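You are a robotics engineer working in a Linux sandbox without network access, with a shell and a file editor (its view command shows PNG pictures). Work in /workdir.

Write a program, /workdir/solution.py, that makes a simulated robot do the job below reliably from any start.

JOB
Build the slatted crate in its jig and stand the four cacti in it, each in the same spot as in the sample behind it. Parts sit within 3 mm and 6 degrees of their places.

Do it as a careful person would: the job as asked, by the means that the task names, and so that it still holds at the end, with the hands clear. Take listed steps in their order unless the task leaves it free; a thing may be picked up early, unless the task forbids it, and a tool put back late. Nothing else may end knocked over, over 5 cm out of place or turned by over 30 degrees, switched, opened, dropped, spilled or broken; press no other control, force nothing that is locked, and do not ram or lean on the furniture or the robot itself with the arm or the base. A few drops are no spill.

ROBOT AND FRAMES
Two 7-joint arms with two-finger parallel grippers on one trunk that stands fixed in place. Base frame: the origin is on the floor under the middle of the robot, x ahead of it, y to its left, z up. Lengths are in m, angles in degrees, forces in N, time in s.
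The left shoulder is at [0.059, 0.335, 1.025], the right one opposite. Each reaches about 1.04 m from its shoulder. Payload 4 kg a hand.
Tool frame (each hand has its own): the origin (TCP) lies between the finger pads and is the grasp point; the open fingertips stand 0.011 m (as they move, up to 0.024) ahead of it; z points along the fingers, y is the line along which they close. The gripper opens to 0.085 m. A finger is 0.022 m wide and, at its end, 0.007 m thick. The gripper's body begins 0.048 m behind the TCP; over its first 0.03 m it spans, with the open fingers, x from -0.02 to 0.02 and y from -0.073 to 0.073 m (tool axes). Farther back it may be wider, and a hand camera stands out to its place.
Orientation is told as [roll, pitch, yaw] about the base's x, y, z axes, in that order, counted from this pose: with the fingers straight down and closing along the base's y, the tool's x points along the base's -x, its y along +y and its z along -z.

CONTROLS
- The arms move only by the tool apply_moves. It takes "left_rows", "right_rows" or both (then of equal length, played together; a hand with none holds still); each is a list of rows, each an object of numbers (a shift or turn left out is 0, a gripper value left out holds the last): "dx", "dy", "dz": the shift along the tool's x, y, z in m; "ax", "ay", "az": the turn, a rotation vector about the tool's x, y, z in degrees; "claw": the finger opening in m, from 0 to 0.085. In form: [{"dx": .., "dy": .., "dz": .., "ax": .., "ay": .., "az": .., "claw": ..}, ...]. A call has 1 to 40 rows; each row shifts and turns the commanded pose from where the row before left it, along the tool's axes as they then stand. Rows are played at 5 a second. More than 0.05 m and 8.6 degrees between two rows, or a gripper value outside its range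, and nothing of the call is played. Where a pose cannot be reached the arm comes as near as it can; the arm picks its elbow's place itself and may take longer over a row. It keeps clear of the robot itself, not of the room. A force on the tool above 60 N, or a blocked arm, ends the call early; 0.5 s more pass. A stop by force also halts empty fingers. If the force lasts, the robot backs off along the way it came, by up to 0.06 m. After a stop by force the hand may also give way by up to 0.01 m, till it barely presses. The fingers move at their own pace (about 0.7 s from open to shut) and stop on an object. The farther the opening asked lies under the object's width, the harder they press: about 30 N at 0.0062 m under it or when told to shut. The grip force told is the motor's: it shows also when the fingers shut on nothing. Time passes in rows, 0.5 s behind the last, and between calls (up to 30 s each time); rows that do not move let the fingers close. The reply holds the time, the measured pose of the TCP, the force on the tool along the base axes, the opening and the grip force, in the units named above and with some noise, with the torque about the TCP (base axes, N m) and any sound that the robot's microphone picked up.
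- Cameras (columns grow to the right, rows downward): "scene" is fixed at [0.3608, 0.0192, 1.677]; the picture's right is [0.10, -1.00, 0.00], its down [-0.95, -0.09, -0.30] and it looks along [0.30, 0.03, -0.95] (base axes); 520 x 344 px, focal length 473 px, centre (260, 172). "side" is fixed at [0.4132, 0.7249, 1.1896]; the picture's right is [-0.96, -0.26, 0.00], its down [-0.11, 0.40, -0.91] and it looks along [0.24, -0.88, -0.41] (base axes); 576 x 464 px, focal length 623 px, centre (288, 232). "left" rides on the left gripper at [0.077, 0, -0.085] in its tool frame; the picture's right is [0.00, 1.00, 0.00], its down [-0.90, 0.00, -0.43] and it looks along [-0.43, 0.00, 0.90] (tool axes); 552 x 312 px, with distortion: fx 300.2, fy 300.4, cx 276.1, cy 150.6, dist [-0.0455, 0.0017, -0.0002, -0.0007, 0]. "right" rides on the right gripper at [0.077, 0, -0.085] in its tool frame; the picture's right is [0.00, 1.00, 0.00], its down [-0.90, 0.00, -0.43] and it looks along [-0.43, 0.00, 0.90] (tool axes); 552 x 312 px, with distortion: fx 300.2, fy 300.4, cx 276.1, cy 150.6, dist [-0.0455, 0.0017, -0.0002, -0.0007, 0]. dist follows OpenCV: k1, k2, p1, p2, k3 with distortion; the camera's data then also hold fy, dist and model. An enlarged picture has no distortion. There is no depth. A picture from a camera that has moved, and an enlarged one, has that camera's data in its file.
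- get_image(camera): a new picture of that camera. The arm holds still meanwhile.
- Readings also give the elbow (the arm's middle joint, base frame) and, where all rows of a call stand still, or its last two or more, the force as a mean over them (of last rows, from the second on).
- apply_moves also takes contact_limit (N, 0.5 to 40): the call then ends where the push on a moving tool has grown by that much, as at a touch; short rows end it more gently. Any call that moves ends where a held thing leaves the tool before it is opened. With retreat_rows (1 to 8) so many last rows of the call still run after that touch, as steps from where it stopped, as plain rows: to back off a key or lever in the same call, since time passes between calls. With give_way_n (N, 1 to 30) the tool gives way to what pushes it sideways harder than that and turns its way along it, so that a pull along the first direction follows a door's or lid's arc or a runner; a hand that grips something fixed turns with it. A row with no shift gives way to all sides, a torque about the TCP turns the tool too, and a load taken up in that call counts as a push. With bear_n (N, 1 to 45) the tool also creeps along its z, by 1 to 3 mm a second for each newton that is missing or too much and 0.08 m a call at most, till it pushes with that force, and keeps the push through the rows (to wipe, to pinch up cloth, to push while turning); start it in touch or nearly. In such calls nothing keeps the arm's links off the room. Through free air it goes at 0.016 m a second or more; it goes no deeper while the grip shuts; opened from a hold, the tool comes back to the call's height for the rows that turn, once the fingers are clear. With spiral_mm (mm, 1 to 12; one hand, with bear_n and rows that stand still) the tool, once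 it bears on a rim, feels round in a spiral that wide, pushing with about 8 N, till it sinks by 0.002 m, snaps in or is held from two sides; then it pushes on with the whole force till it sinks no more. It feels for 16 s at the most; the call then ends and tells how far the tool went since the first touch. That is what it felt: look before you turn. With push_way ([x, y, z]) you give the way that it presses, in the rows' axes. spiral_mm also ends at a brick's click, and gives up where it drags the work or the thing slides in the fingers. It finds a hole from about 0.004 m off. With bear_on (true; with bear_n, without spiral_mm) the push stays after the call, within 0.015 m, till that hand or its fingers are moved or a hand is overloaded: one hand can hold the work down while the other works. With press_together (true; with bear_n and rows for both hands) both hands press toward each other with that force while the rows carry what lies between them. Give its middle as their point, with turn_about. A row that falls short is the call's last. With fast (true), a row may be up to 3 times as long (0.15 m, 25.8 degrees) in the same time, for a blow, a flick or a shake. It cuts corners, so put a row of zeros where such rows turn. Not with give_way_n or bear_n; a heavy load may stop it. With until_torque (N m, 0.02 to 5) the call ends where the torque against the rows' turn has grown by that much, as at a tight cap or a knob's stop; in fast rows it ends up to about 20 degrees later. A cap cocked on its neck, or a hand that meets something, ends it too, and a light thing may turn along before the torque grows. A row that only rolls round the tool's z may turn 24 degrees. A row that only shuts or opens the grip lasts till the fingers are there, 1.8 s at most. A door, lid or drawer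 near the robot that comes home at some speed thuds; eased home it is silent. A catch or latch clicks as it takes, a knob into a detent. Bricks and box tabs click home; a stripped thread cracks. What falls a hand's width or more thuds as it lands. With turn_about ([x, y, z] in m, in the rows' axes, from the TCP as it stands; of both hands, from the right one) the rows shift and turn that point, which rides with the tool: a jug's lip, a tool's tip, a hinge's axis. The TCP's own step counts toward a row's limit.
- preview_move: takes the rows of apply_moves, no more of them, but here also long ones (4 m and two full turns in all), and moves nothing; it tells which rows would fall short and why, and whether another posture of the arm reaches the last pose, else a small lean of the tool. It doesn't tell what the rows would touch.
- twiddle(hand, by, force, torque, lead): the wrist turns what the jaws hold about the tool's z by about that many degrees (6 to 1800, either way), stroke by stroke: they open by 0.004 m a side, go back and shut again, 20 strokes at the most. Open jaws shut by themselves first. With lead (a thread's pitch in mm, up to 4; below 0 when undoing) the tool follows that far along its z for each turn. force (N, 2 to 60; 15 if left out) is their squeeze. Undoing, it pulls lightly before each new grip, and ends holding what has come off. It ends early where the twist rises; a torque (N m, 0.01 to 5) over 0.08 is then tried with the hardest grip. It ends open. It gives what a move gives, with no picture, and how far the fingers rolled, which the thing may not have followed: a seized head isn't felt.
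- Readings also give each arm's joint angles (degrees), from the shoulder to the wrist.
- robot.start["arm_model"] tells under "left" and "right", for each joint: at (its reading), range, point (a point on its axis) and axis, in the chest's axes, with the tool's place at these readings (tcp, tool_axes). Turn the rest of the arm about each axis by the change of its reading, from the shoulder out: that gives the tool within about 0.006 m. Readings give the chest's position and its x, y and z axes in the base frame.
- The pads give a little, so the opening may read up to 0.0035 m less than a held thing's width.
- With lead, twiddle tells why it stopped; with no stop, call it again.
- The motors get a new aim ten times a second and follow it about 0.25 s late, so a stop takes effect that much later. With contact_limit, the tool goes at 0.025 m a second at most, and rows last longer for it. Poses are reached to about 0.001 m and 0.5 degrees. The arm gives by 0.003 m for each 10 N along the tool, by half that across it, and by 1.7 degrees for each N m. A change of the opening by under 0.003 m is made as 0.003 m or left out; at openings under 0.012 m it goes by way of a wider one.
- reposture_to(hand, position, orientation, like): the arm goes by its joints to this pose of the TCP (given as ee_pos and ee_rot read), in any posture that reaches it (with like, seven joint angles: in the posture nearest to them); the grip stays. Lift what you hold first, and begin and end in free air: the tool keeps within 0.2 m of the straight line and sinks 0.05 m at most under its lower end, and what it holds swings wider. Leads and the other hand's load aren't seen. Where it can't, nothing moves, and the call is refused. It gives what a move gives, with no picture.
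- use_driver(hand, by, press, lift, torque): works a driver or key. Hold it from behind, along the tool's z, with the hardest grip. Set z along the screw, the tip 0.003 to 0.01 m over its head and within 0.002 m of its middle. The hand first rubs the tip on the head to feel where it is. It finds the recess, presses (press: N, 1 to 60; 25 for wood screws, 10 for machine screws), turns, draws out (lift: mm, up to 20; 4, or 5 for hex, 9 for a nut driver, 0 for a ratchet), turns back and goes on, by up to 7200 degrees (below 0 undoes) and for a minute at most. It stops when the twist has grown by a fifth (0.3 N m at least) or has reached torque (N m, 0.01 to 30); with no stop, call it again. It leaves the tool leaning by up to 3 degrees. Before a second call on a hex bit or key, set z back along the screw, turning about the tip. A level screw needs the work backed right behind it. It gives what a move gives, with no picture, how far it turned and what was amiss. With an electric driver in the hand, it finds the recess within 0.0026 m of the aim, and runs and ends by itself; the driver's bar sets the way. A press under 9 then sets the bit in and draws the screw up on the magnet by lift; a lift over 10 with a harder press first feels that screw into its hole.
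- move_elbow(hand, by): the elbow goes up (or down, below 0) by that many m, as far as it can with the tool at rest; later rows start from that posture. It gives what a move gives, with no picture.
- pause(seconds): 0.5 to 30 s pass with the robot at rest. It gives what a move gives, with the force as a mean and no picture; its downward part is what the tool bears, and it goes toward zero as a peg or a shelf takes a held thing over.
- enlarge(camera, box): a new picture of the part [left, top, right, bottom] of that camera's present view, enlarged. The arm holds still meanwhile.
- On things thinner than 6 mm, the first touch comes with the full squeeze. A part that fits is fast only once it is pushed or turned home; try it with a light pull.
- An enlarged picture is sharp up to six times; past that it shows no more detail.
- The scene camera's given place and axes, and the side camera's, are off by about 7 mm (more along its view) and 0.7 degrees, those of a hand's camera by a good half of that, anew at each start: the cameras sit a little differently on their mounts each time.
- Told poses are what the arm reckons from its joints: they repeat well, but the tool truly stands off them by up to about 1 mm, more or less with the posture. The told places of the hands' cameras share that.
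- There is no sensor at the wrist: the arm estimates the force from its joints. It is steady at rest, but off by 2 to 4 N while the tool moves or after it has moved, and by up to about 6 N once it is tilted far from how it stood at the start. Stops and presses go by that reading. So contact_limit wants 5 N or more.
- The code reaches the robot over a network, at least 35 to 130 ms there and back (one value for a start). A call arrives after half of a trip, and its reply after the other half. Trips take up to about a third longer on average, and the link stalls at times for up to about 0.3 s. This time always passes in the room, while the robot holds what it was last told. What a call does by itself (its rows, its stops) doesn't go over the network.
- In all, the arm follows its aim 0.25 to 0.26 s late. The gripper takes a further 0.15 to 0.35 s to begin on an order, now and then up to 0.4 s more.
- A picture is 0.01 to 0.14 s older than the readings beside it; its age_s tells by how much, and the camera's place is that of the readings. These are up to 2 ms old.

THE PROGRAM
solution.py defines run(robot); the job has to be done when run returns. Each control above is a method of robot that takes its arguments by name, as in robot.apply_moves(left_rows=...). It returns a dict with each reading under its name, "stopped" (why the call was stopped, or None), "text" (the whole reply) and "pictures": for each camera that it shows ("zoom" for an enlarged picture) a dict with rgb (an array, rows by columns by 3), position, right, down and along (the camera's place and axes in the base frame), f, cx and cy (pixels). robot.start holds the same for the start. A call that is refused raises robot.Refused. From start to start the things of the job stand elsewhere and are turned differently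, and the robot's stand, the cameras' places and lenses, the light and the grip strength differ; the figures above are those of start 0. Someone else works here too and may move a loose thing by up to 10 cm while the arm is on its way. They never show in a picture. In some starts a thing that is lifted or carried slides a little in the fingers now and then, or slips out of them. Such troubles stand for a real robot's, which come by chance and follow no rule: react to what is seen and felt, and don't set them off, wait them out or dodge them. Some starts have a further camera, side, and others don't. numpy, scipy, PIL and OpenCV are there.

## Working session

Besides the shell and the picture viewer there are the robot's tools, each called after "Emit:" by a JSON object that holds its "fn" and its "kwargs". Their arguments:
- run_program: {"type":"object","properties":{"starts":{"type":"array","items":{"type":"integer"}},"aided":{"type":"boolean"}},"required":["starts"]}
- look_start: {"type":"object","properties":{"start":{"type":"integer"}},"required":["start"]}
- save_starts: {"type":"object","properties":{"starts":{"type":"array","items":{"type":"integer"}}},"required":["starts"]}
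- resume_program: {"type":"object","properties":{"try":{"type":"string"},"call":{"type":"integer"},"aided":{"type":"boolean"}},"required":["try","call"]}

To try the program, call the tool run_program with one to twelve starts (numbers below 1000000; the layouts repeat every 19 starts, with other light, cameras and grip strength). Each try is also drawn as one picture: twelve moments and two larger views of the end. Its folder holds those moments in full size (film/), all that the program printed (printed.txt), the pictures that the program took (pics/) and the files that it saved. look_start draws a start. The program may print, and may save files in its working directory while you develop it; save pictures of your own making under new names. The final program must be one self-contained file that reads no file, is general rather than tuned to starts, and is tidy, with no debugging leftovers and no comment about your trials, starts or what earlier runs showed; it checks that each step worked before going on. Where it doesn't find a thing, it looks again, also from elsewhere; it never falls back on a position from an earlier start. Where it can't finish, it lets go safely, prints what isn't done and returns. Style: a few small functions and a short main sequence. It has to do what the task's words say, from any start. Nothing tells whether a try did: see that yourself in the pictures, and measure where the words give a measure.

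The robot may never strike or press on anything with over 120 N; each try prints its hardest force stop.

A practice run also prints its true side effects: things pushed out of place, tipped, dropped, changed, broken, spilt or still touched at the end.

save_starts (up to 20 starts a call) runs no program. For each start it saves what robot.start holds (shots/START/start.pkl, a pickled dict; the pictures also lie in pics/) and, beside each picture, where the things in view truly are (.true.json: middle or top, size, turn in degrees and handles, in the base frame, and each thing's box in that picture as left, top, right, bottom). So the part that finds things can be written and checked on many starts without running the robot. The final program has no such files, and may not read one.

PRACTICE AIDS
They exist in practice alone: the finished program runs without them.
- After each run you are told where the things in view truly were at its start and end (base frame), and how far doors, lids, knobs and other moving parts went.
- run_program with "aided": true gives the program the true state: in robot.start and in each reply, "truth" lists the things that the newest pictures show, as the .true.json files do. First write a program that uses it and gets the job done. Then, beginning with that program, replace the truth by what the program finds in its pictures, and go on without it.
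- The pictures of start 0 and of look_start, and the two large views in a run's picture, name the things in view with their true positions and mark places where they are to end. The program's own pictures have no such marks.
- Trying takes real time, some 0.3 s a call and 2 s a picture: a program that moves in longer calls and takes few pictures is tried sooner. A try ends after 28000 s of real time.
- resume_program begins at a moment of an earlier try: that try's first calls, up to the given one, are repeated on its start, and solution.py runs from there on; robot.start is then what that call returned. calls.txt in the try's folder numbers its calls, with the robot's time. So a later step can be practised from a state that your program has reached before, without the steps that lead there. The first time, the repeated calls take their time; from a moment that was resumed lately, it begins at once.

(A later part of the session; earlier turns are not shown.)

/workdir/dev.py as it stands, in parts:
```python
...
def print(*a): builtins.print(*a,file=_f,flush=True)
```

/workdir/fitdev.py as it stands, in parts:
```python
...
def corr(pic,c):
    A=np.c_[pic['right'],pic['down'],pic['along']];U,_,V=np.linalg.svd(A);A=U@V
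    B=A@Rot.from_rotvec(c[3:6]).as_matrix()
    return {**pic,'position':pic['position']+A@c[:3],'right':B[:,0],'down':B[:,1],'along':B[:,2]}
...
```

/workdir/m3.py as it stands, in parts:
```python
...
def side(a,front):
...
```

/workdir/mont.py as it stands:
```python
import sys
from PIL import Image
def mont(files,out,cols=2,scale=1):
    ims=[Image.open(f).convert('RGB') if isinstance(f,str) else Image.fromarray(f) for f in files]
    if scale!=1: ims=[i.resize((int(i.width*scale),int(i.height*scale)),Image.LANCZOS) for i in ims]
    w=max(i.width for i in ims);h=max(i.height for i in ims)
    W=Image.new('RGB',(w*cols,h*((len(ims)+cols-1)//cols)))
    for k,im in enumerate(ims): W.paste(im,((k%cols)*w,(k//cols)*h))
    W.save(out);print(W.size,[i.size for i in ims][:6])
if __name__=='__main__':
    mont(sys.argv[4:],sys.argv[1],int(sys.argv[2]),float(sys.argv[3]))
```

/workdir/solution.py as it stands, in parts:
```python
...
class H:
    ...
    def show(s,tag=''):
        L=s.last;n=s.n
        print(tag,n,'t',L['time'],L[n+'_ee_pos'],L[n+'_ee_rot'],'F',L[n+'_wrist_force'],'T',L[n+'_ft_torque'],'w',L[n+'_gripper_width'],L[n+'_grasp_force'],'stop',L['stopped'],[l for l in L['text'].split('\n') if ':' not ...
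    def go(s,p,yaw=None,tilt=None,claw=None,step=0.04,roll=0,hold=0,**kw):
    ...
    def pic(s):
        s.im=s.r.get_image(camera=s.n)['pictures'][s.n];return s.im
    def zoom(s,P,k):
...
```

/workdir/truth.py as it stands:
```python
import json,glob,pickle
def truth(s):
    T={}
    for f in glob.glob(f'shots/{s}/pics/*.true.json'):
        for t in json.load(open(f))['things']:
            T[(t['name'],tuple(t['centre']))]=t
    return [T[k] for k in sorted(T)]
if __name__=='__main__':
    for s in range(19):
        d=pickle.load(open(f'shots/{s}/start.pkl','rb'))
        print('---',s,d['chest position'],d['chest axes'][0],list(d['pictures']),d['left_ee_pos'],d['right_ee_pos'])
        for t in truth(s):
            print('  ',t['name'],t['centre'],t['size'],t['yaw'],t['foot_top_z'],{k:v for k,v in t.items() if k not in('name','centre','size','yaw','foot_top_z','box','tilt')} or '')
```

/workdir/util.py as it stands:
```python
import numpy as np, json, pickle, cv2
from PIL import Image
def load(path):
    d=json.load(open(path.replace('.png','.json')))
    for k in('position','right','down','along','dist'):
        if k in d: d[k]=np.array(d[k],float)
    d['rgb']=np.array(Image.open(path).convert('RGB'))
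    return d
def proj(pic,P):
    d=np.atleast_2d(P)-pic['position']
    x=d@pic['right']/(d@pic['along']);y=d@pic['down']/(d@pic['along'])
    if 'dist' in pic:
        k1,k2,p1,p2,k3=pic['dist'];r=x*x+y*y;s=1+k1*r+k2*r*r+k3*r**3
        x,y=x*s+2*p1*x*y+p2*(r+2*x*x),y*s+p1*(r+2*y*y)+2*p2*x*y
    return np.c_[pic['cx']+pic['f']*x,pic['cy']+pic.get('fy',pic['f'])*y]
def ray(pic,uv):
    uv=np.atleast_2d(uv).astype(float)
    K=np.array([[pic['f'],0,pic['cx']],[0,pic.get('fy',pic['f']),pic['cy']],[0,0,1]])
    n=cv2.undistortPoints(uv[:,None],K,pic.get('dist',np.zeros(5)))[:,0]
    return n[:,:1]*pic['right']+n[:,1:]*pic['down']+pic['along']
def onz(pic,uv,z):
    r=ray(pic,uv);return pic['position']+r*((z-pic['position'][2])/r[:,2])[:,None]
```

View /workdir/v/a.png

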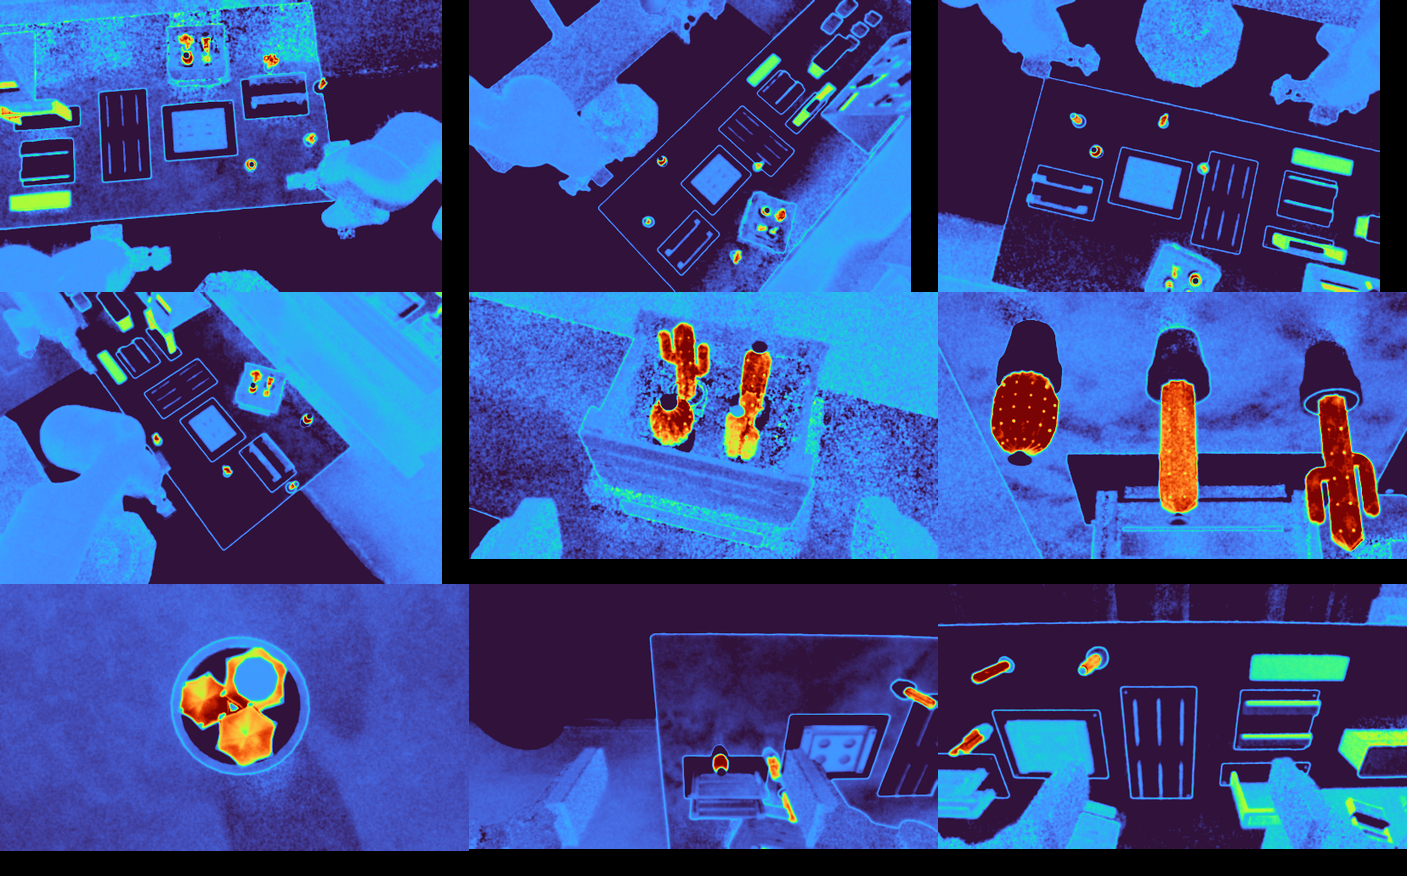

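```bash
cd /workdir && cat > m5.py <<'E'
from fitdev import *
from mont import mont
np.set_printoptions(precision=1,suppress=True,linewidth=170)
def green(rgb):
    L=np.log(cv2.GaussianBlur(rgb.astype('f4'),(0,0),0.8)+6)
    return L[...,1]-np.maximum(L[...,0],L[...,2])
def dist(o,r,caps):
    out=[]
    for a,b,rad in caps:
        A=a-o;B=b-a;Ap=A-(r@A)[:,None]*r;Bp=B-(r@B)[:,None]*r
        t=np.clip(-(Ap*Bp).sum(1)/((Bp*Bp).sum(1)+1e-12),0,1)
        out.append(np.linalg.norm(Ap+t[:,None]*Bp,axis=1)-rad)
    return np.min(out,0)
def run(pics,pos,yaw,make,x0,flower=None):
    R=Rot.from_euler('z',yaw,degrees=True).as_matrix();D=[]
    for p in pics:
        V,U=np.mgrid[0:315:2,0:552:2];r=ray(p,np.c_[U.ravel(),V.ravel()]+.5);r/=np.linalg.norm(r,axis=1)[:,None]
        caps=[(pos+R@a/1000,pos+R@b/1000,q/1000) for a,b,q in make(x0)]
        k=dist(p['position'],r,caps)<0.006
        D.append((r[k],np.clip((green(p['rgb'])[V,U].ravel()[k]-0.1)/0.12,0,1),U.ravel()[k],V.ravel()[k]))
    n=len(x0)
    def res(x,s):
        o=[]
        for i,(p,(r,g,_,_)) in enumerate(zip(pics,D)):
            caps=[(pos+x[n:n+3]/1000*[1,1,0]+R@a/1000,pos+x[n:n+3]/1000*[1,1,0]+R@b/1000,q/1000) for a,b,q in make(x[:n])]
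            d=dist(p['position']+x[n+3]/1000*p['right']+x[n+4]/1000*p['down']+x[n+2]/1000*p['along'],r,caps)
            o.append(1/(1+np.exp(np.clip(d/s,-30,30)))-g)
        return np.r_[np.concatenate(o),x[n:]*0.3,(x[:n]-x0)*0.05]
    x=np.r_[x0,np.zeros(5)]
    for s in(0.001,0.0004): x=least_squares(res,x,args=(s,),loss='soft_l1',f_scale=0.3).x
    print(x[:n],x[n:])
    ims=[];e=res(x,0.0002);k=0
    for p,(r,g,U,V) in zip(pics,D):
        im=p['rgb'].copy();q=e[k:k+len(g)];k+=len(g);im[V[q>.5],U[q>.5]]=(255,0,0);im[V[q<-.5],U[q<-.5]]=(0,0,255);ims.append(im[:,150:400])
    return ims
A=np.array
P='runs/007_start4/pics/';Q='runs/006_start11/pics/';c=np.load('v/x11.npy')[:6]
ims=[]
clu=lambda x:[(A([x[i],x[i+1],x[12]]),A([x[i],x[i+1],x[i+2]]),x[i+3]) for i in(0,4,8)]
ims+=run([load(P+f'{n:03d}_zoom.png') for n in(6,10,13)],A([0.559,-0.261,0.73]),113,clu,A([2.5,5,73,5,-5.5,0,68,5,5,-4,50,4.5,29.]))
sag=lambda x:[(A([0,0,x[0]]),A([0,0,x[1]]),x[2]),(A([x[3],0,x[4]]),A([x[3],0,x[5]]),x[6]),(A([-x[3],0,x[7]]),A([-x[3],0,x[8]]),x[6]),(A([0,0,x[4]]),A([x[3],0,x[4]]),x[6]),(A([0,0,x[7]]),A([-x[3],0,x[7]]),x[6])]
ims+=run([load(P+f'{n:03d}_zoom.png') for n in(17,20,24)],A([0.588,-0.169,0.73]),-29,sag,A([30,86,6.5,12,58,76,3.3,58,76.]))
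one=lambda x:[(A([0,0,x[0]]),A([0,0,x[1]]),x[2])]
ims+=run([corr(load(Q+f'{n:03d}_zoom.png'),c) for n in(38,45)],A([0.584,-0.251,0.73]),0,one,A([30,75,7.5]))
ims+=run([corr(load(Q+f'{n:03d}_zoom.png'),c) for n in(31,43)],A([0.578,-0.314,0.73]),0,one,A([36,44,12.5]))
mont(ims,'v/a.png',5)
# pot profile from the side view
p=corr(load(Q+'045_zoom.png'),c);r=ray(p,[[247,112],[321,112],[247,92],[320,92],[260,52],[308,52],[283,269]]);print((p['position']+r*((0.584-p['position'][0])/r[:,0])[:,None]-[0.584,-0.251,0.73])*1000)
E
python3 m5.py
```

```text
[ 1.3  6.5 81.3  6.6 -3.3 -8.1 74.2  2.9  6.3 -3.5 53.2  6.3 25.6] [  0.1   0.1 -69.7  -0.7   3.3]
[24.9 92.4  7.1 14.4 55.5 80.2  3.9 66.1 86. ] [  0.6  -0.1 -39.   -0.6   2.6]
[28.8 82.3  8.7] [  0.5   1.2 -59.2   0.1  -0.8]
[31.2 45.6 13. ] [  6.6  -0.  -24.4   5.7   0.4]
(1250, 630) [(250, 315), (250, 315), (250, 315), (250, 315), (250, 315), (250, 315)]
[[  0.  -12.1  25.4]
 [  0.   14.9  25.5]
 [  0.  -12.3  16.7]
 [  0.   14.7  16.9]
 [  0.   -7.6  -1.3]
 [  0.   10.6  -1.2]
 [  0.    0.8  86.3]]
```

View /workdir/v/a.png

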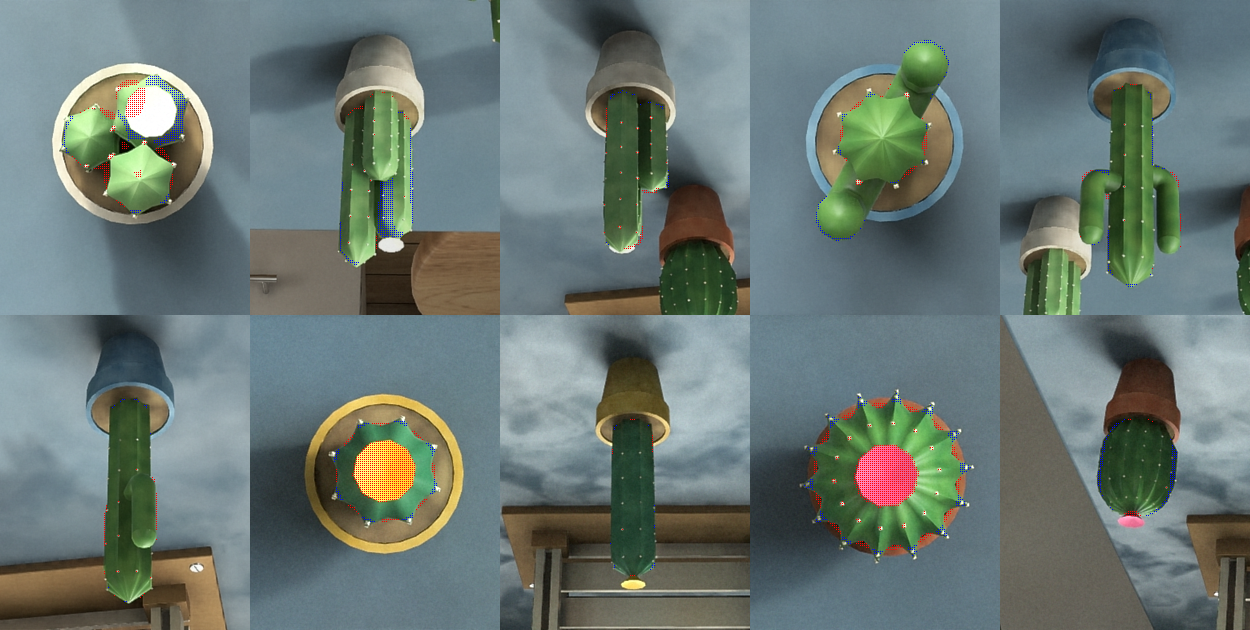

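```bash
cd /workdir && python3 - <<'E'
s=open('m5.py').read()
s=s.replace("k=dist(p['position'],r,caps)<0.006","k=dist(p['position'],r,caps)<0.006\n        if flower is not None:\n            f=pos+R@np.array(flower[:3])/1000;k&=dist(p['position'],r,[(f,f,flower[3]/1000)])>0")
s=s.replace("x[n:]*0.3,","x[n:]*[0.3,0.3,5,0.3,0.3],")
s=s.replace("A([2.5,5,73,5,-5.5,0,68,5,5,-4,50,4.5,29.]))","A([1,5.5,73,5,-3,-5,66,5,5,-3,50,4.5,29.]),[-3,-5,75,5.5])").replace("A([30,75,7.5]))","A([30,75,7.5]),[0,0,83,6.5])").replace("A([36,44,12.5]))","A([36,44,12.5]),[0,0,59,7])")
s=s.replace("print(x[:n],x[n:])","print(x[:n],x[n:])").replace("mont(ims,'v/a.png',5)","")
open('m5.py','w').write(s)
E
python3 m5.py | head -4; python3 - <<'E'
from fitdev import *
np.set_printoptions(precision=1,suppress=True,linewidth=170)
def tri(*obs):
    A=np.zeros((3,3));b=np.zeros(3)
    for p,u,v in obs:
        r=ray(p,[u,v])[0];r/=np.linalg.norm(r);M=np.eye(3)-np.outer(r,r);A+=M;b+=M@p['position']
    return np.linalg.solve(A,b)
P='runs/007_start4/pics/';L=lambda n:corr(load(P+f'{n:03d}_zoom.png'),np.r_[-0.0006,0.003,0,0,0,0])
R=Rot.from_euler('z',113,degrees=True).as_matrix()
for n,o in dict(flower=((301,111),(291,244)),tall=((290,181),(256,266)),short=((237,135),(284,181))).items():
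    print(n,(tri((L(6),*o[0]),(L(10),*o[1]))-[0.559,-0.261,0.73])@R*1000)
E
```

```text
[ 1.1  5.5 74.3  4.9 -4.2 -3.  64.1  5.5  5.6 -3.2 50.4  4.6 27.7] [-0.  -0.  -0.  -0.5  2.5]
[27.1 87.   6.2 12.6 54.2 76.2  3.4 63.4 81.2] [ 0.7 -0.1 -0.  -0.4  2.2]
[21.7 68.6  7.2] [ 4.9  5.4 -0.   4.4 -4.9]
[32.9 47.1 11.7] [ 1.6  1.  -0.   0.9 -0.7]
flower [-4.  -2.4 73.4]
tall [ 1.4  6.1 82. ]
short [ 6.  -3.7 58.1]
```

```bash
cd /workdir && python3 - <<'E'
from util import *
from mont import mont
from truth import truth
ims=[]
def line(im,p,x,z,col):
    uv=proj(p,np.c_[np.full(30,x),np.linspace(-0.3,0.3,30),np.full(30,z)])
    for u,v in uv:
        if abs(u)<2000 and abs(v)<2000: cv2.circle(im,(int(u),int(v)),1,col,-1)
for f in ['shots/14/pics/000_scene.png','shots/10/pics/000_scene.png','shots/0/pics/000_side.png','runs/006_start11/pics/011_left.png']:
    p=load(f);im=p['rgb'].copy()
    line(im,p,0.95,0.93,(255,0,0));line(im,p,1.0,0.93,(0,255,0));line(im,p,1.0,0.73,(255,255,0));ims.append(im[:344])
mont(ims,'v/a.png',2)
for s in range(19): print(s,[(t['centre'],t['yaw'],t['size']) for t in truth(s) if 'sample' in t['name']],end='; ')
E
```

```text
(1152, 688) [(520, 344), (520, 344), (576, 344), (552, 312)]
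0 []; 1 []; 2 []; 3 []; 4 []; 5 []; 6 []; 7 []; 8 []; 9 []; 10 []; 11 []; 12 []; 13 []; 14 []; 15 []; 16 []; 17 []; 18 []; 
```

View /workdir/v/a.png

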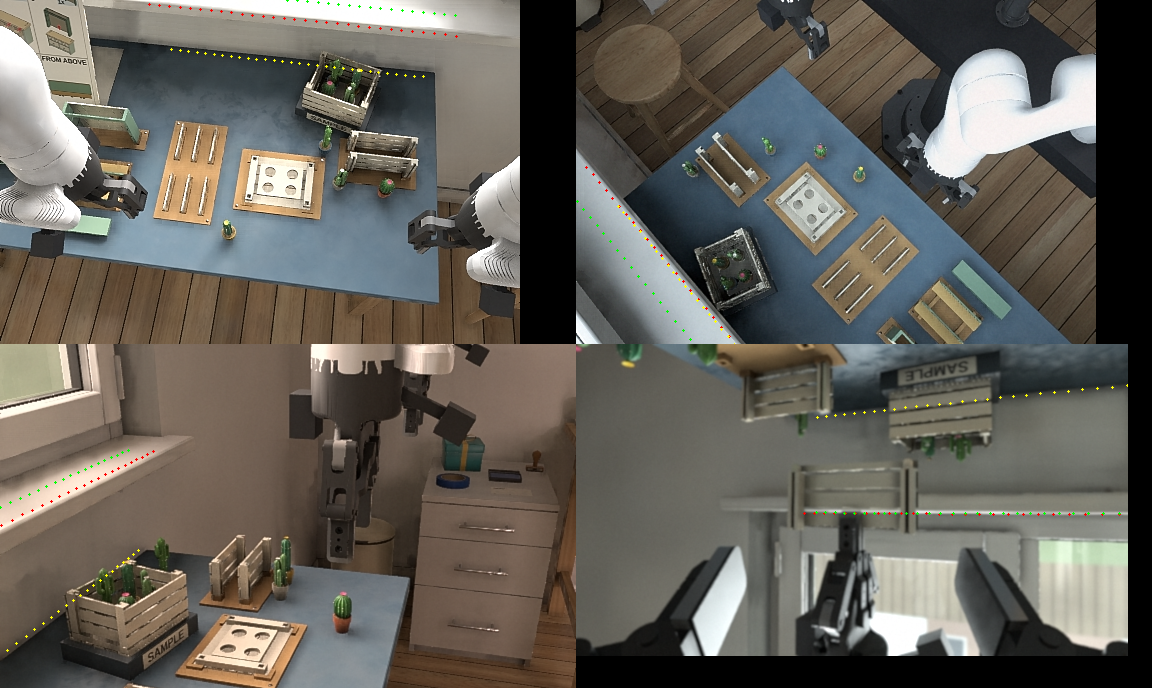

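```bash
mkdir -p /workdir/src && cd /workdir && cat > src/a_base.py <<'E'
"""Build the slatted crate in its jig, then stand the four cacti in it as in the sample.

Lengths are in mm, angles in degrees, and poses are 4x4 matrices in the base frame.
A hand's pose has its origin at the shut fingertips, z toward the wrist, y along the
line on which the fingers close, and the hand camera on its -x side.
"""
import itertools

import cv2
import numpy as np
from numpy.linalg import inv, norm
from scipy.ndimage import map_coordinates
from scipy.optimize import least_squares
from scipy.spatial.transform import Rotation


class Stuck(Exception):
    """The job cannot be carried on."""


# ---------------------------------------------------------------- geometry

def frames(values):
    """Poses from rows of x, y, z, roll, pitch, yaw."""
    values = np.asarray(values, float)
    poses = np.tile(np.eye(4), values.shape[:-1] + (1, 1))
    poses[..., :3, :3] = Rotation.from_euler("xyz", values[..., 3:], degrees=True).as_matrix()
    poses[..., :3, 3] = values[..., :3]
    return poses


def frame(x=0, y=0, z=0, roll=0, pitch=0, yaw=0):
    return frames([x, y, z, roll, pitch, yaw])


def angles(pose):
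    return Rotation.from_matrix(pose[:3, :3]).as_euler("xyz", degrees=True)


def carry(pose, points):
    """Points given in a frame (or in each of a stack of frames), in the frame's parent."""
    return np.asarray(points, float) @ np.swapaxes(pose[..., :3, :3], -1, -2) + pose[..., None, :3, 3]


def raised(pose, by):
    return frame(z=by) @ pose


def mismatch(pose, goal):
    """Distance and angle between two poses."""
    turn = Rotation.from_matrix(pose[:3, :3].T @ goal[:3, :3]).magnitude()
    return norm(pose[:3, 3] - goal[:3, 3]), np.degrees(turn)


def edges(corners, z, closed=True, step=2.0):
    """Short pieces along the rim of a level face; the bright face lies to their left."""
    corners = np.c_[np.array(corners, float), np.full(len(corners), z)]
    pieces = []
    for a, b in zip(corners if closed else corners[:-1], np.roll(corners, -1, axis=0)):
        count = max(1, int(norm(b - a) / step))
        middles = a + np.outer((np.arange(count) + 1) / (count + 1), b - a)
        pieces.append(np.stack([middles, middles + 0.1 * (b - a) / norm(b - a)], axis=1))
    return np.concatenate(pieces)


def square(x, y, half_x, half_y):
    return [(x + i * half_x, y + j * half_y) for i, j in ((-1, -1), (1, -1), (1, 1), (-1, 1))]


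def circle(x, y, radius):
    return [(x + radius * np.cos(a), y + radius * np.sin(a)) for a in np.arange(20) * np.pi / 10]


def moved(pose, pieces):
    return carry(pose, pieces.reshape(-1, 3)).reshape(pieces.shape)


def lattice(*axes):
    return np.array(list(itertools.product(*axes)), float)


# ---------------------------------------------------------------- the kit

TABLE = 730.0
QUARTERS = [(1, 1), (1, -1), (-1, 1), (-1, -1)]

# The crate's frame lies in the middle of its floor, level with the tops of the two battens.
HOLES = [frame(17.5 * i, 23 * j, -9) for i, j in QUARTERS]
SIDE_SEATS = [frame(-50, 0, 59, yaw=90), frame(50, 0, 59, yaw=-90)]
SLAT_SEATS = [frame(0, y, 9.5 + 19 * level) for level in range(3) for y in (-58, 58)]
SOCKET_EDGES = np.concatenate([edges(square(41.5 * i, 58 * j, 3.7, 3.7)[::-1], 0, step=1.2) for i, j in QUARTERS])
HOLE_EDGES = np.concatenate([edges(circle(*hole[:2, 3], 11.4)[::-1], -3.1) for hole in HOLES])
FLOOR_EDGES = np.concatenate([SOCKET_EDGES, HOLE_EDGES])

# A side's frame lies over the middle of its top slat, level with the post tops; y points outward.
POST_EDGES = np.concatenate(
    [edges(line, 0, False, 1.0) for x in (-58, 58) for line in (
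        [(x - 6, -2), (x - 6, -14.5), (x - 3, -14.5)], [(x + 3, -14.5), (x + 6, -14.5), (x + 6, -2)],
        [(x - 2, -9.9), (x + 2, -9.9)])])
SIDE_EDGES = np.concatenate([POST_EDGES, edges([(-50, -1.5), (50, -1.5)], -4, False, 2.5),
                             edges([(66, -1.5), (66, 1.5), (-66, 1.5), (-66, -1.5)], -4, False, 2.5)])
WALL_EDGES = np.concatenate([moved(seat, SIDE_EDGES) for seat in SIDE_SEATS])

# An end slat's frame lies in its middle, with x along it.
HALF_SLAT = np.concatenate([edges([(-32, -1.5), (32, -1.5)], 8, False, 1.5),
                            edges([(33, -1.3), (38.3, -1.3)], 9.5, False, 1.2),
                            edges([(-38.3, -1.3), (-33, -1.3)], 9.5, False, 1.2),
                            edges([(39.9, -1.2), (39.9, 1.2)], 8, False, 0.3)])
SLAT_EDGES = np.concatenate([HALF_SLAT, moved(frame(yaw=180), HALF_SLAT)])

# Where the parts stand in their racks, whose frames lie on the table under their middles.
SIDE_SLOTS = [frame(x, 0, 73, yaw=-90) for x in (-17.5, 30.5)]
SLAT_SLOTS = [frame(x, y, 14.5) for y in (-36, 0, 36) for x in (-57, 57)]


# ---------------------------------------------------------------- hands and cameras

TIP, WRIST, REACH = 24.0, 333.5, 731.0
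TOOL_AXES = np.diag([-1.0, 1.0, -1.0])


def hand_boxes(opening):
    """The hand's bulk as boxes (low corner, high corner); the first ten are its fingers and palm."""
    gap = opening / 2
    half = [((-11, gap, 0), (11, gap + 12, 36)), ((-14, gap, 36), (14, gap + 22, 42)),
            ((-14, gap, 42), (14, gap + 36, 57)), ((-19, 0, 57), (19, gap + 48, 72)),
            ((-19, 0, 72), (19, 68, 115))]
    other = [((x0, -y1, z0), (x1, -y0, z1)) for (x0, y0, z0), (x1, y1, z1) in half]
    rest = [((-46, -46, 115), (46, 46, 380)), ((30, -17, 102), (56, 17, 142)),
            ((-101, -20, 102), (-40, 20, 140)), ((-85, -47, 148), (0, 47, 195))]
    return np.array(half + other + rest, float)


def ramp(value, low, high):
    return np.clip((value - low) / (high - low), 0, 1)


class View:
    """One undistorted picture, with its camera's pose, its colour maps and what the hands hide."""

    def __init__(self, picture, mount, hands):
        self.told = np.eye(4)
        axes = np.column_stack([picture[key] for key in ("right", "down", "along")])
        self.told[:3, :3] = Rotation.from_matrix(axes).as_matrix()
        self.told[:3, 3] = 1000 * np.asarray(picture["position"])
        self.pose = self.told @ mount
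        self.f, self.centre = picture["f"], np.array([picture["cx"], picture["cy"]]) - 0.5
        self.rgb = np.asarray(picture["rgb"], np.float32)
        self.white = self.rgb.min(axis=2)
        red, green, blue = np.moveaxis(np.log(cv2.GaussianBlur(self.rgb, (0, 0), 0.8) + 6), 2, 0)
        self.colours = {
            "green": ramp(green - np.maximum(red, blue), 0.11, 0.23),
            "red": ramp(red - green, 0.40, 0.60),
            "yellow": ramp(np.minimum(red, green) - blue, 0.65, 0.95),
            "board": ramp(red - blue, 0.30, 0.55),
            "table": ramp(blue - red, 0.05, 0.20),
            "wood": ramp(self.white, 110, 180) * (1 - ramp(blue - red, 0.1, 0.25)),
        }
        self.free = np.ones(self.white.shape, np.uint8)
        for pose, opening in hands:
            for low, high in hand_boxes(opening)[:10]:
                corners = carry(pose, lattice(*zip(low - 1, high + 1)))
                if carry(inv(self.pose), corners)[:, 2].min() > 5:
                    cv2.fillConvexPoly(self.free, cv2.convexHull(self.pixels(corners).round().astype(np.int32)), 0)

    def pixels(self, points):
        local = (points - self.pose[:3, 3]) @ self.pose[:3, :3]
        return self.centre + self.f * local[..., :2] / np.maximum(local[..., 2:], 1.0)

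    def rays(self, pixels):
        return np.c_[(pixels - self.centre) / self.f, np.ones(len(pixels))] @ self.pose[:3, :3].T

    def scale(self, point):
        """Pixels for each mm at that point."""
        return self.f / max(carry(inv(self.pose), [point])[0, 2], 20.0)

    def sees(self, points):
        return read(self.free, self.pixels(points), order=0) > 0


def read(image, pixels, order=1):
    return map_coordinates(image, [pixels[..., 1], pixels[..., 0]], order=order)


class Hand:
    """One arm with its gripper and its camera."""

    def __init__(self, robot, name):
        self.robot, self.name, self.reading = robot, name, robot.start
        self.side = 1 if name == "left" else -1
        self.other = None
        self.shoulder = 1000 * (np.array(robot.start["chest position"]) + robot.start["arm_model"][name]["point"][1])
        self.mount = np.eye(4)
        self.lens = View(robot.start["pictures"][name], self.mount, [])
        self.camera = inv(self.pose) @ self.lens.told

    @property
    def pose(self):
        position = 1000 * np.array(self.reading[self.name + "_ee_pos"])
        return frame(*position, *self.reading[self.name + "_ee_rot"]) @ frame(z=-TIP)

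    @property
    def opening(self):
        return 1000 * self.reading[self.name + "_gripper_width"]

    def turn_of(self, pose):
        """Roll, pitch and yaw, the yaw counted the way round that this wrist can turn."""
        roll, pitch, yaw = angles(pose)
        return np.array([roll, pitch, self.side * ((self.side * yaw + 25) % 360 - 25)])

    def stretch(self, pose):
        return norm(carry(pose, [(0, 0, WRIST)])[0] - self.shoulder)

    def play(self, rows, **limits):
        for first in range(0, len(rows), 40):
            self.reading = self.robot.apply_moves(**{self.name + "_rows": rows[first:first + 40]}, **limits)
            if self.reading["stopped"] or "out of reach" in self.reading["text"]:
                return False
        return True

    def move(self, goal, step=30.0, opening=None, **limits):
        """Go to a pose, with the wrist on a straight course; False if that was cut short."""
        here = self.pose
        turns = np.array([self.turn_of(here), self.turn_of(goal)])
        wrists = np.array([carry(pose, [(0, 0, WRIST)])[0] for pose in (here, goal)])
        length = max(norm(wrists[1] - wrists[0]), mismatch(here, goal)[0])
        count = int(max(length / step, np.abs(turns[1] - turns[0]).sum() / 7.5)) + 1
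        rows, last = [], here @ frame(z=TIP)
        for share in np.arange(1, count + 1) / count:
            blend = np.array([1 - share, share])
            pose = frame(*(blend @ wrists), *(blend @ turns)) @ frame(z=-WRIST)
            pose[2, 3] = blend @ [here[2, 3], goal[2, 3]]
            tool = pose @ frame(z=TIP)
            change = inv(last) @ tool
            shift = TOOL_AXES @ change[:3, 3] / 1000
            turn = TOOL_AXES @ Rotation.from_matrix(change[:3, :3]).as_rotvec(degrees=True)
            rows.append(dict(zip(("dx", "dy", "dz", "ax", "ay", "az"), map(float, [*shift, *turn]))))
            last = tool
        if opening is not None:
            rows[0]["claw"] = opening / 1000
        return self.play(rows + [{"dx": 0.0}], **limits)

    def grip(self, opening):
        self.play([{"claw": opening / 1000}, {"dx": 0.0}])

    def aiming(self, target, distance, yaw, pitch):
        """The pose from which the camera has the target in the middle of its picture."""
        return frame(*target, pitch=pitch, yaw=yaw) @ frame(*-carry(self.camera, [(0, 0, distance)])[0])

    def look(self, points=None, margin=12.0):
        """A picture, enlarged to the given points with that margin round them."""
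        size = np.array(self.lens.white.shape[::-1], float)
        middle, span = size / 2, size
        if points is not None:
            self.lens.pose = self.pose @ self.camera @ self.mount
            pixels = np.clip(self.lens.pixels(points), 0, size)
            low, high = pixels.min(axis=0), pixels.max(axis=0)
            extent = high - low + 2 * margin * self.lens.scale(points.mean(axis=0))
            span = size * np.clip((extent / size).max(), 0.2, 1)
            middle = np.clip((low + high) / 2, span / 2, size - span / 2)
        box = [int(round(v)) for v in (*(middle - span / 2), *(middle + span / 2))]
        picture = self.robot.enlarge(camera=self.name, box=box)["pictures"]["zoom"]
        return View(picture, self.mount, [(hand.pose, hand.opening) for hand in (self, self.other)])
E
cat > src/t_survey.py <<'E'
import pickle
def run(robot):
    L,R=Hand(robot,'left'),Hand(robot,'right');L.other,R.other=R,L
    out={}
    def keep(k,v):
        out[k]=dict(told=v.told,f=v.f,centre=v.centre,rgb=v.rgb.astype('u1'),free=v.free)
    ok=[]
    ok.append(L.move(L.aiming((720,120,750),500,0,-8),opening=13))
    ok.append(R.move(R.aiming((720,-200,750),500,0,-8),opening=13))
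    keep('L',L.look());keep('R',R.look())
    y0=1000*[t for t in robot.start['truth'] if 'side' in t['name']][0]['centre'][1]+195
    S=lattice([800,950],[y0-130,y0+130],[790,850])
    keep('Ls',L.look(S));keep('Rs',R.look(S))
    F=frame(678,y0,748);pts=carry(F,FLOOR_EDGES[:,0])
    for h in (R,L):
        h.other.move(frame(450,350*h.other.side,1020))
        for i,(yaw,p,d) in enumerate(((0,-12,290),(90,10,250),(180,25,250),(270,0,270))):
            g=h.aiming(F[:3,3],d,yaw*h.side,p)
            ok.append((round(h.stretch(g)),round(g[2,3]),h.move(g)));keep(h.name+str(i),h.look(pts,20))
    print(ok)
    out['truth']=robot.start['truth']
    pickle.dump(out,open('survey.pkl','wb'))
E
cat src/a_base.py src/t_survey.py > solution.py; python3 -c "
import solution as s,numpy as np
print(len(s.FLOOR_EDGES),len(s.SIDE_EDGES),len(s.SLAT_EDGES))"
```

```text
176 162 116
```

Emit:
{"fn": "run_program", "kwargs": {"starts": [1,3], "aided": true}}

```text
start 1: the program ran to its end; ended at 46 s after 24 calls; force stops 0; side effects: none; picture: runs/008_start1/film.png
truly, at the start (base frame, m): slatted crate side middle [0.726, -0.285, 0.769], turned -90.0 degrees; slatted crate side middle [0.774, -0.285, 0.769], turned -90.0 degrees; eared end slat middle [0.626, 0.131, 0.744], turned -90.0 degrees; eared end slat middle [0.626, 0.095, 0.744], turned -90.0 degrees; eared end slat middle [0.626, 0.059, 0.744], turned -90.0 degrees; eared end slat middle [0.74, 0.131, 0.744], turned -90.0 degrees; eared end slat middle [0.74, 0.095, 0.744], turned -90.0 degrees; eared end slat middle [0.74, 0.059, 0.744], turned -90.0 degrees; big potted barrel cactus middle [0.543, -0.144, 0.76], turned -61.0 degrees; big potted cluster cactus middle [0.539, -0.093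, 0.77], turned -15.0 degrees; big potted saguaro cactus middle [0.892, -0.32, 0.777], turned -150.0 degrees; big potted column cactus middle [0.525, -0.022, 0.772], turned 58.0 degrees; dresser cornice middle [0.537, 0.3, 0.739], turned -90.0 degrees; dresser shelf middle [0.601, 0.285, 0.748], turned -90.0 degrees; dresser shelf middle [0.659, 0.285, 0.748], turned -90.0 degrees; crate floor middle [0.678, -0.09, 0.742], turned -90.0 degrees
truly, at the end (base frame, m): slatted crate side middle [0.726, -0.285, 0.769], turned -90.0 degrees; slatted crate side middle [0.774, -0.285, 0.769], turned -90.0 degrees; eared end slat middle [0.626, 0.131, 0.744], turned -90.0 degrees; eared end slat middle [0.626, 0.095, 0.744], turned -90.0 degrees; eared end slat middle [0.626, 0.059, 0.744], turned -90.0 degrees; eared end slat middle [0.74, 0.131, 0.744], turned -90.0 degrees; eared end slat middle [0.74, 0.095, 0.744], turned -90.0 degrees; eared end slat middle [0.74, 0.059, 0.744], turned -90.0 degrees; big potted barrel cactus middle [0.543, -0.144, 0.76], turned -61.0 degrees; big potted cluster cactus middle [0.539, -0.093, 0.77], turned -15.0 degrees; big potted saguaro cactus middle [0.892, -0.32, 0.777], turned -150.0 degrees; big potted column cactus middle [0.525, -0.022, 0.772], turned 58.0 degrees; crate floor middle [0.678, -0.09, 0.742], turned -90.0 degrees; finished sample crate middle [0.866, -0.202, 0.792], turned -90.0 degrees; plate rack middle [0.74, 0.285, 0.787], turned -90.0 degrees; dresser shelf middle [0.659, 0.285, 0.748], turned -90.0 degrees
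[True, True, (565, 888, True), (674, 869, True), (539, 868, True), (682, 884, True), (663, 889, True), (745, 870, False), (640, 868, True), (755, 885, False)]

start 3: the program ran to its end; ended at 46 s after 24 calls; force stops 0; side effects: none; picture: runs/008_start3/film.png
truly, at the start (base frame, m): slatted crate side middle [0.727, -0.135, 0.769], turned -90.0 degrees; slatted crate side middle [0.775, -0.135, 0.769], turned -90.0 degrees; eared end slat middle [0.626, 0.281, 0.744], turned -90.0 degrees; eared end slat middle [0.626, 0.245, 0.744], turned -90.0 degrees; eared end slat middle [0.626, 0.209, 0.744], turned -90.0 degrees; eared end slat middle [0.74, 0.281, 0.744], turned -90.0 degrees; eared end slat middle [0.74, 0.245, 0.744], turned -90.0 degrees; eared end slat middle [0.74, 0.209, 0.744], turned -90.0 degrees; big potted barrel cactus middle [0.529, -0.147, 0.76], turned -141.0 degrees; big potted cluster cactus middle [0.644, -0.049, 0.77], turned -152.0 degrees; big potted saguaro cactus middle [0.528, 0.032, 0.777], turned -56.0 degrees; big potted column cactus middle [0.521, 0.162, 0.772], turned -138.0 degrees; dresser shelf middle [0.601, 0.435, 0.748], turned -90.0 degrees; dresser cornice middle [0.537, 0.45, 0.739], turned -90.0 degrees; dresser shelf middle [0.659, 0.435, 0.748], turned -90.0 degrees; plate rack middle [0.74, 0.435, 0.787], turned -90.0 degrees
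truly, at the end (base frame, m): slatted crate side middle [0.727, -0.135, 0.769], turned -90.0 degrees; slatted crate side middle [0.775, -0.135, 0.769], turned -90.0 degrees; eared end slat middle [0.626, 0.281, 0.744], turned -90.0 degrees; eared end slat middle [0.626, 0.245, 0.744], turned -90.0 degrees; eared end slat middle [0.626, 0.209, 0.744], turned -90.0 degrees; eared end slat middle [0.74, 0.281, 0.744], turned -90.0 degrees; eared end slat middle [0.74, 0.245, 0.744], turned -90.0 degrees; eared end slat middle [0.74, 0.209, 0.744], turned -90.0 degrees; big potted barrel cactus middle [0.529, -0.147, 0.76], turned -141.0 degrees; big potted cluster cactus middle [0.644, -0.049, 0.77], turned -152.0 degrees; big potted saguaro cactus middle [0.528, 0.032, 0.777], turned -56.0 degrees; big potted column cactus middle [0.521, 0.162, 0.772], turned -138.0 degrees; crate floor middle [0.678, 0.06, 0.742], turned -90.0 degrees; finished sample crate middle [0.862, 0.084, 0.792], turned -112.0 degrees; plate rack middle [0.74, 0.435, 0.787], turned -90.0 degrees; dresser shelf middle [0.659, 0.435, 0.748], turned -90.0 degrees
[True, True, (643, 888, True), (730, 869, True), (621, 867, True), (740, 883, True), (579, 890, True), (683, 870, True), (553, 869, True), (692, 885, True)]
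```

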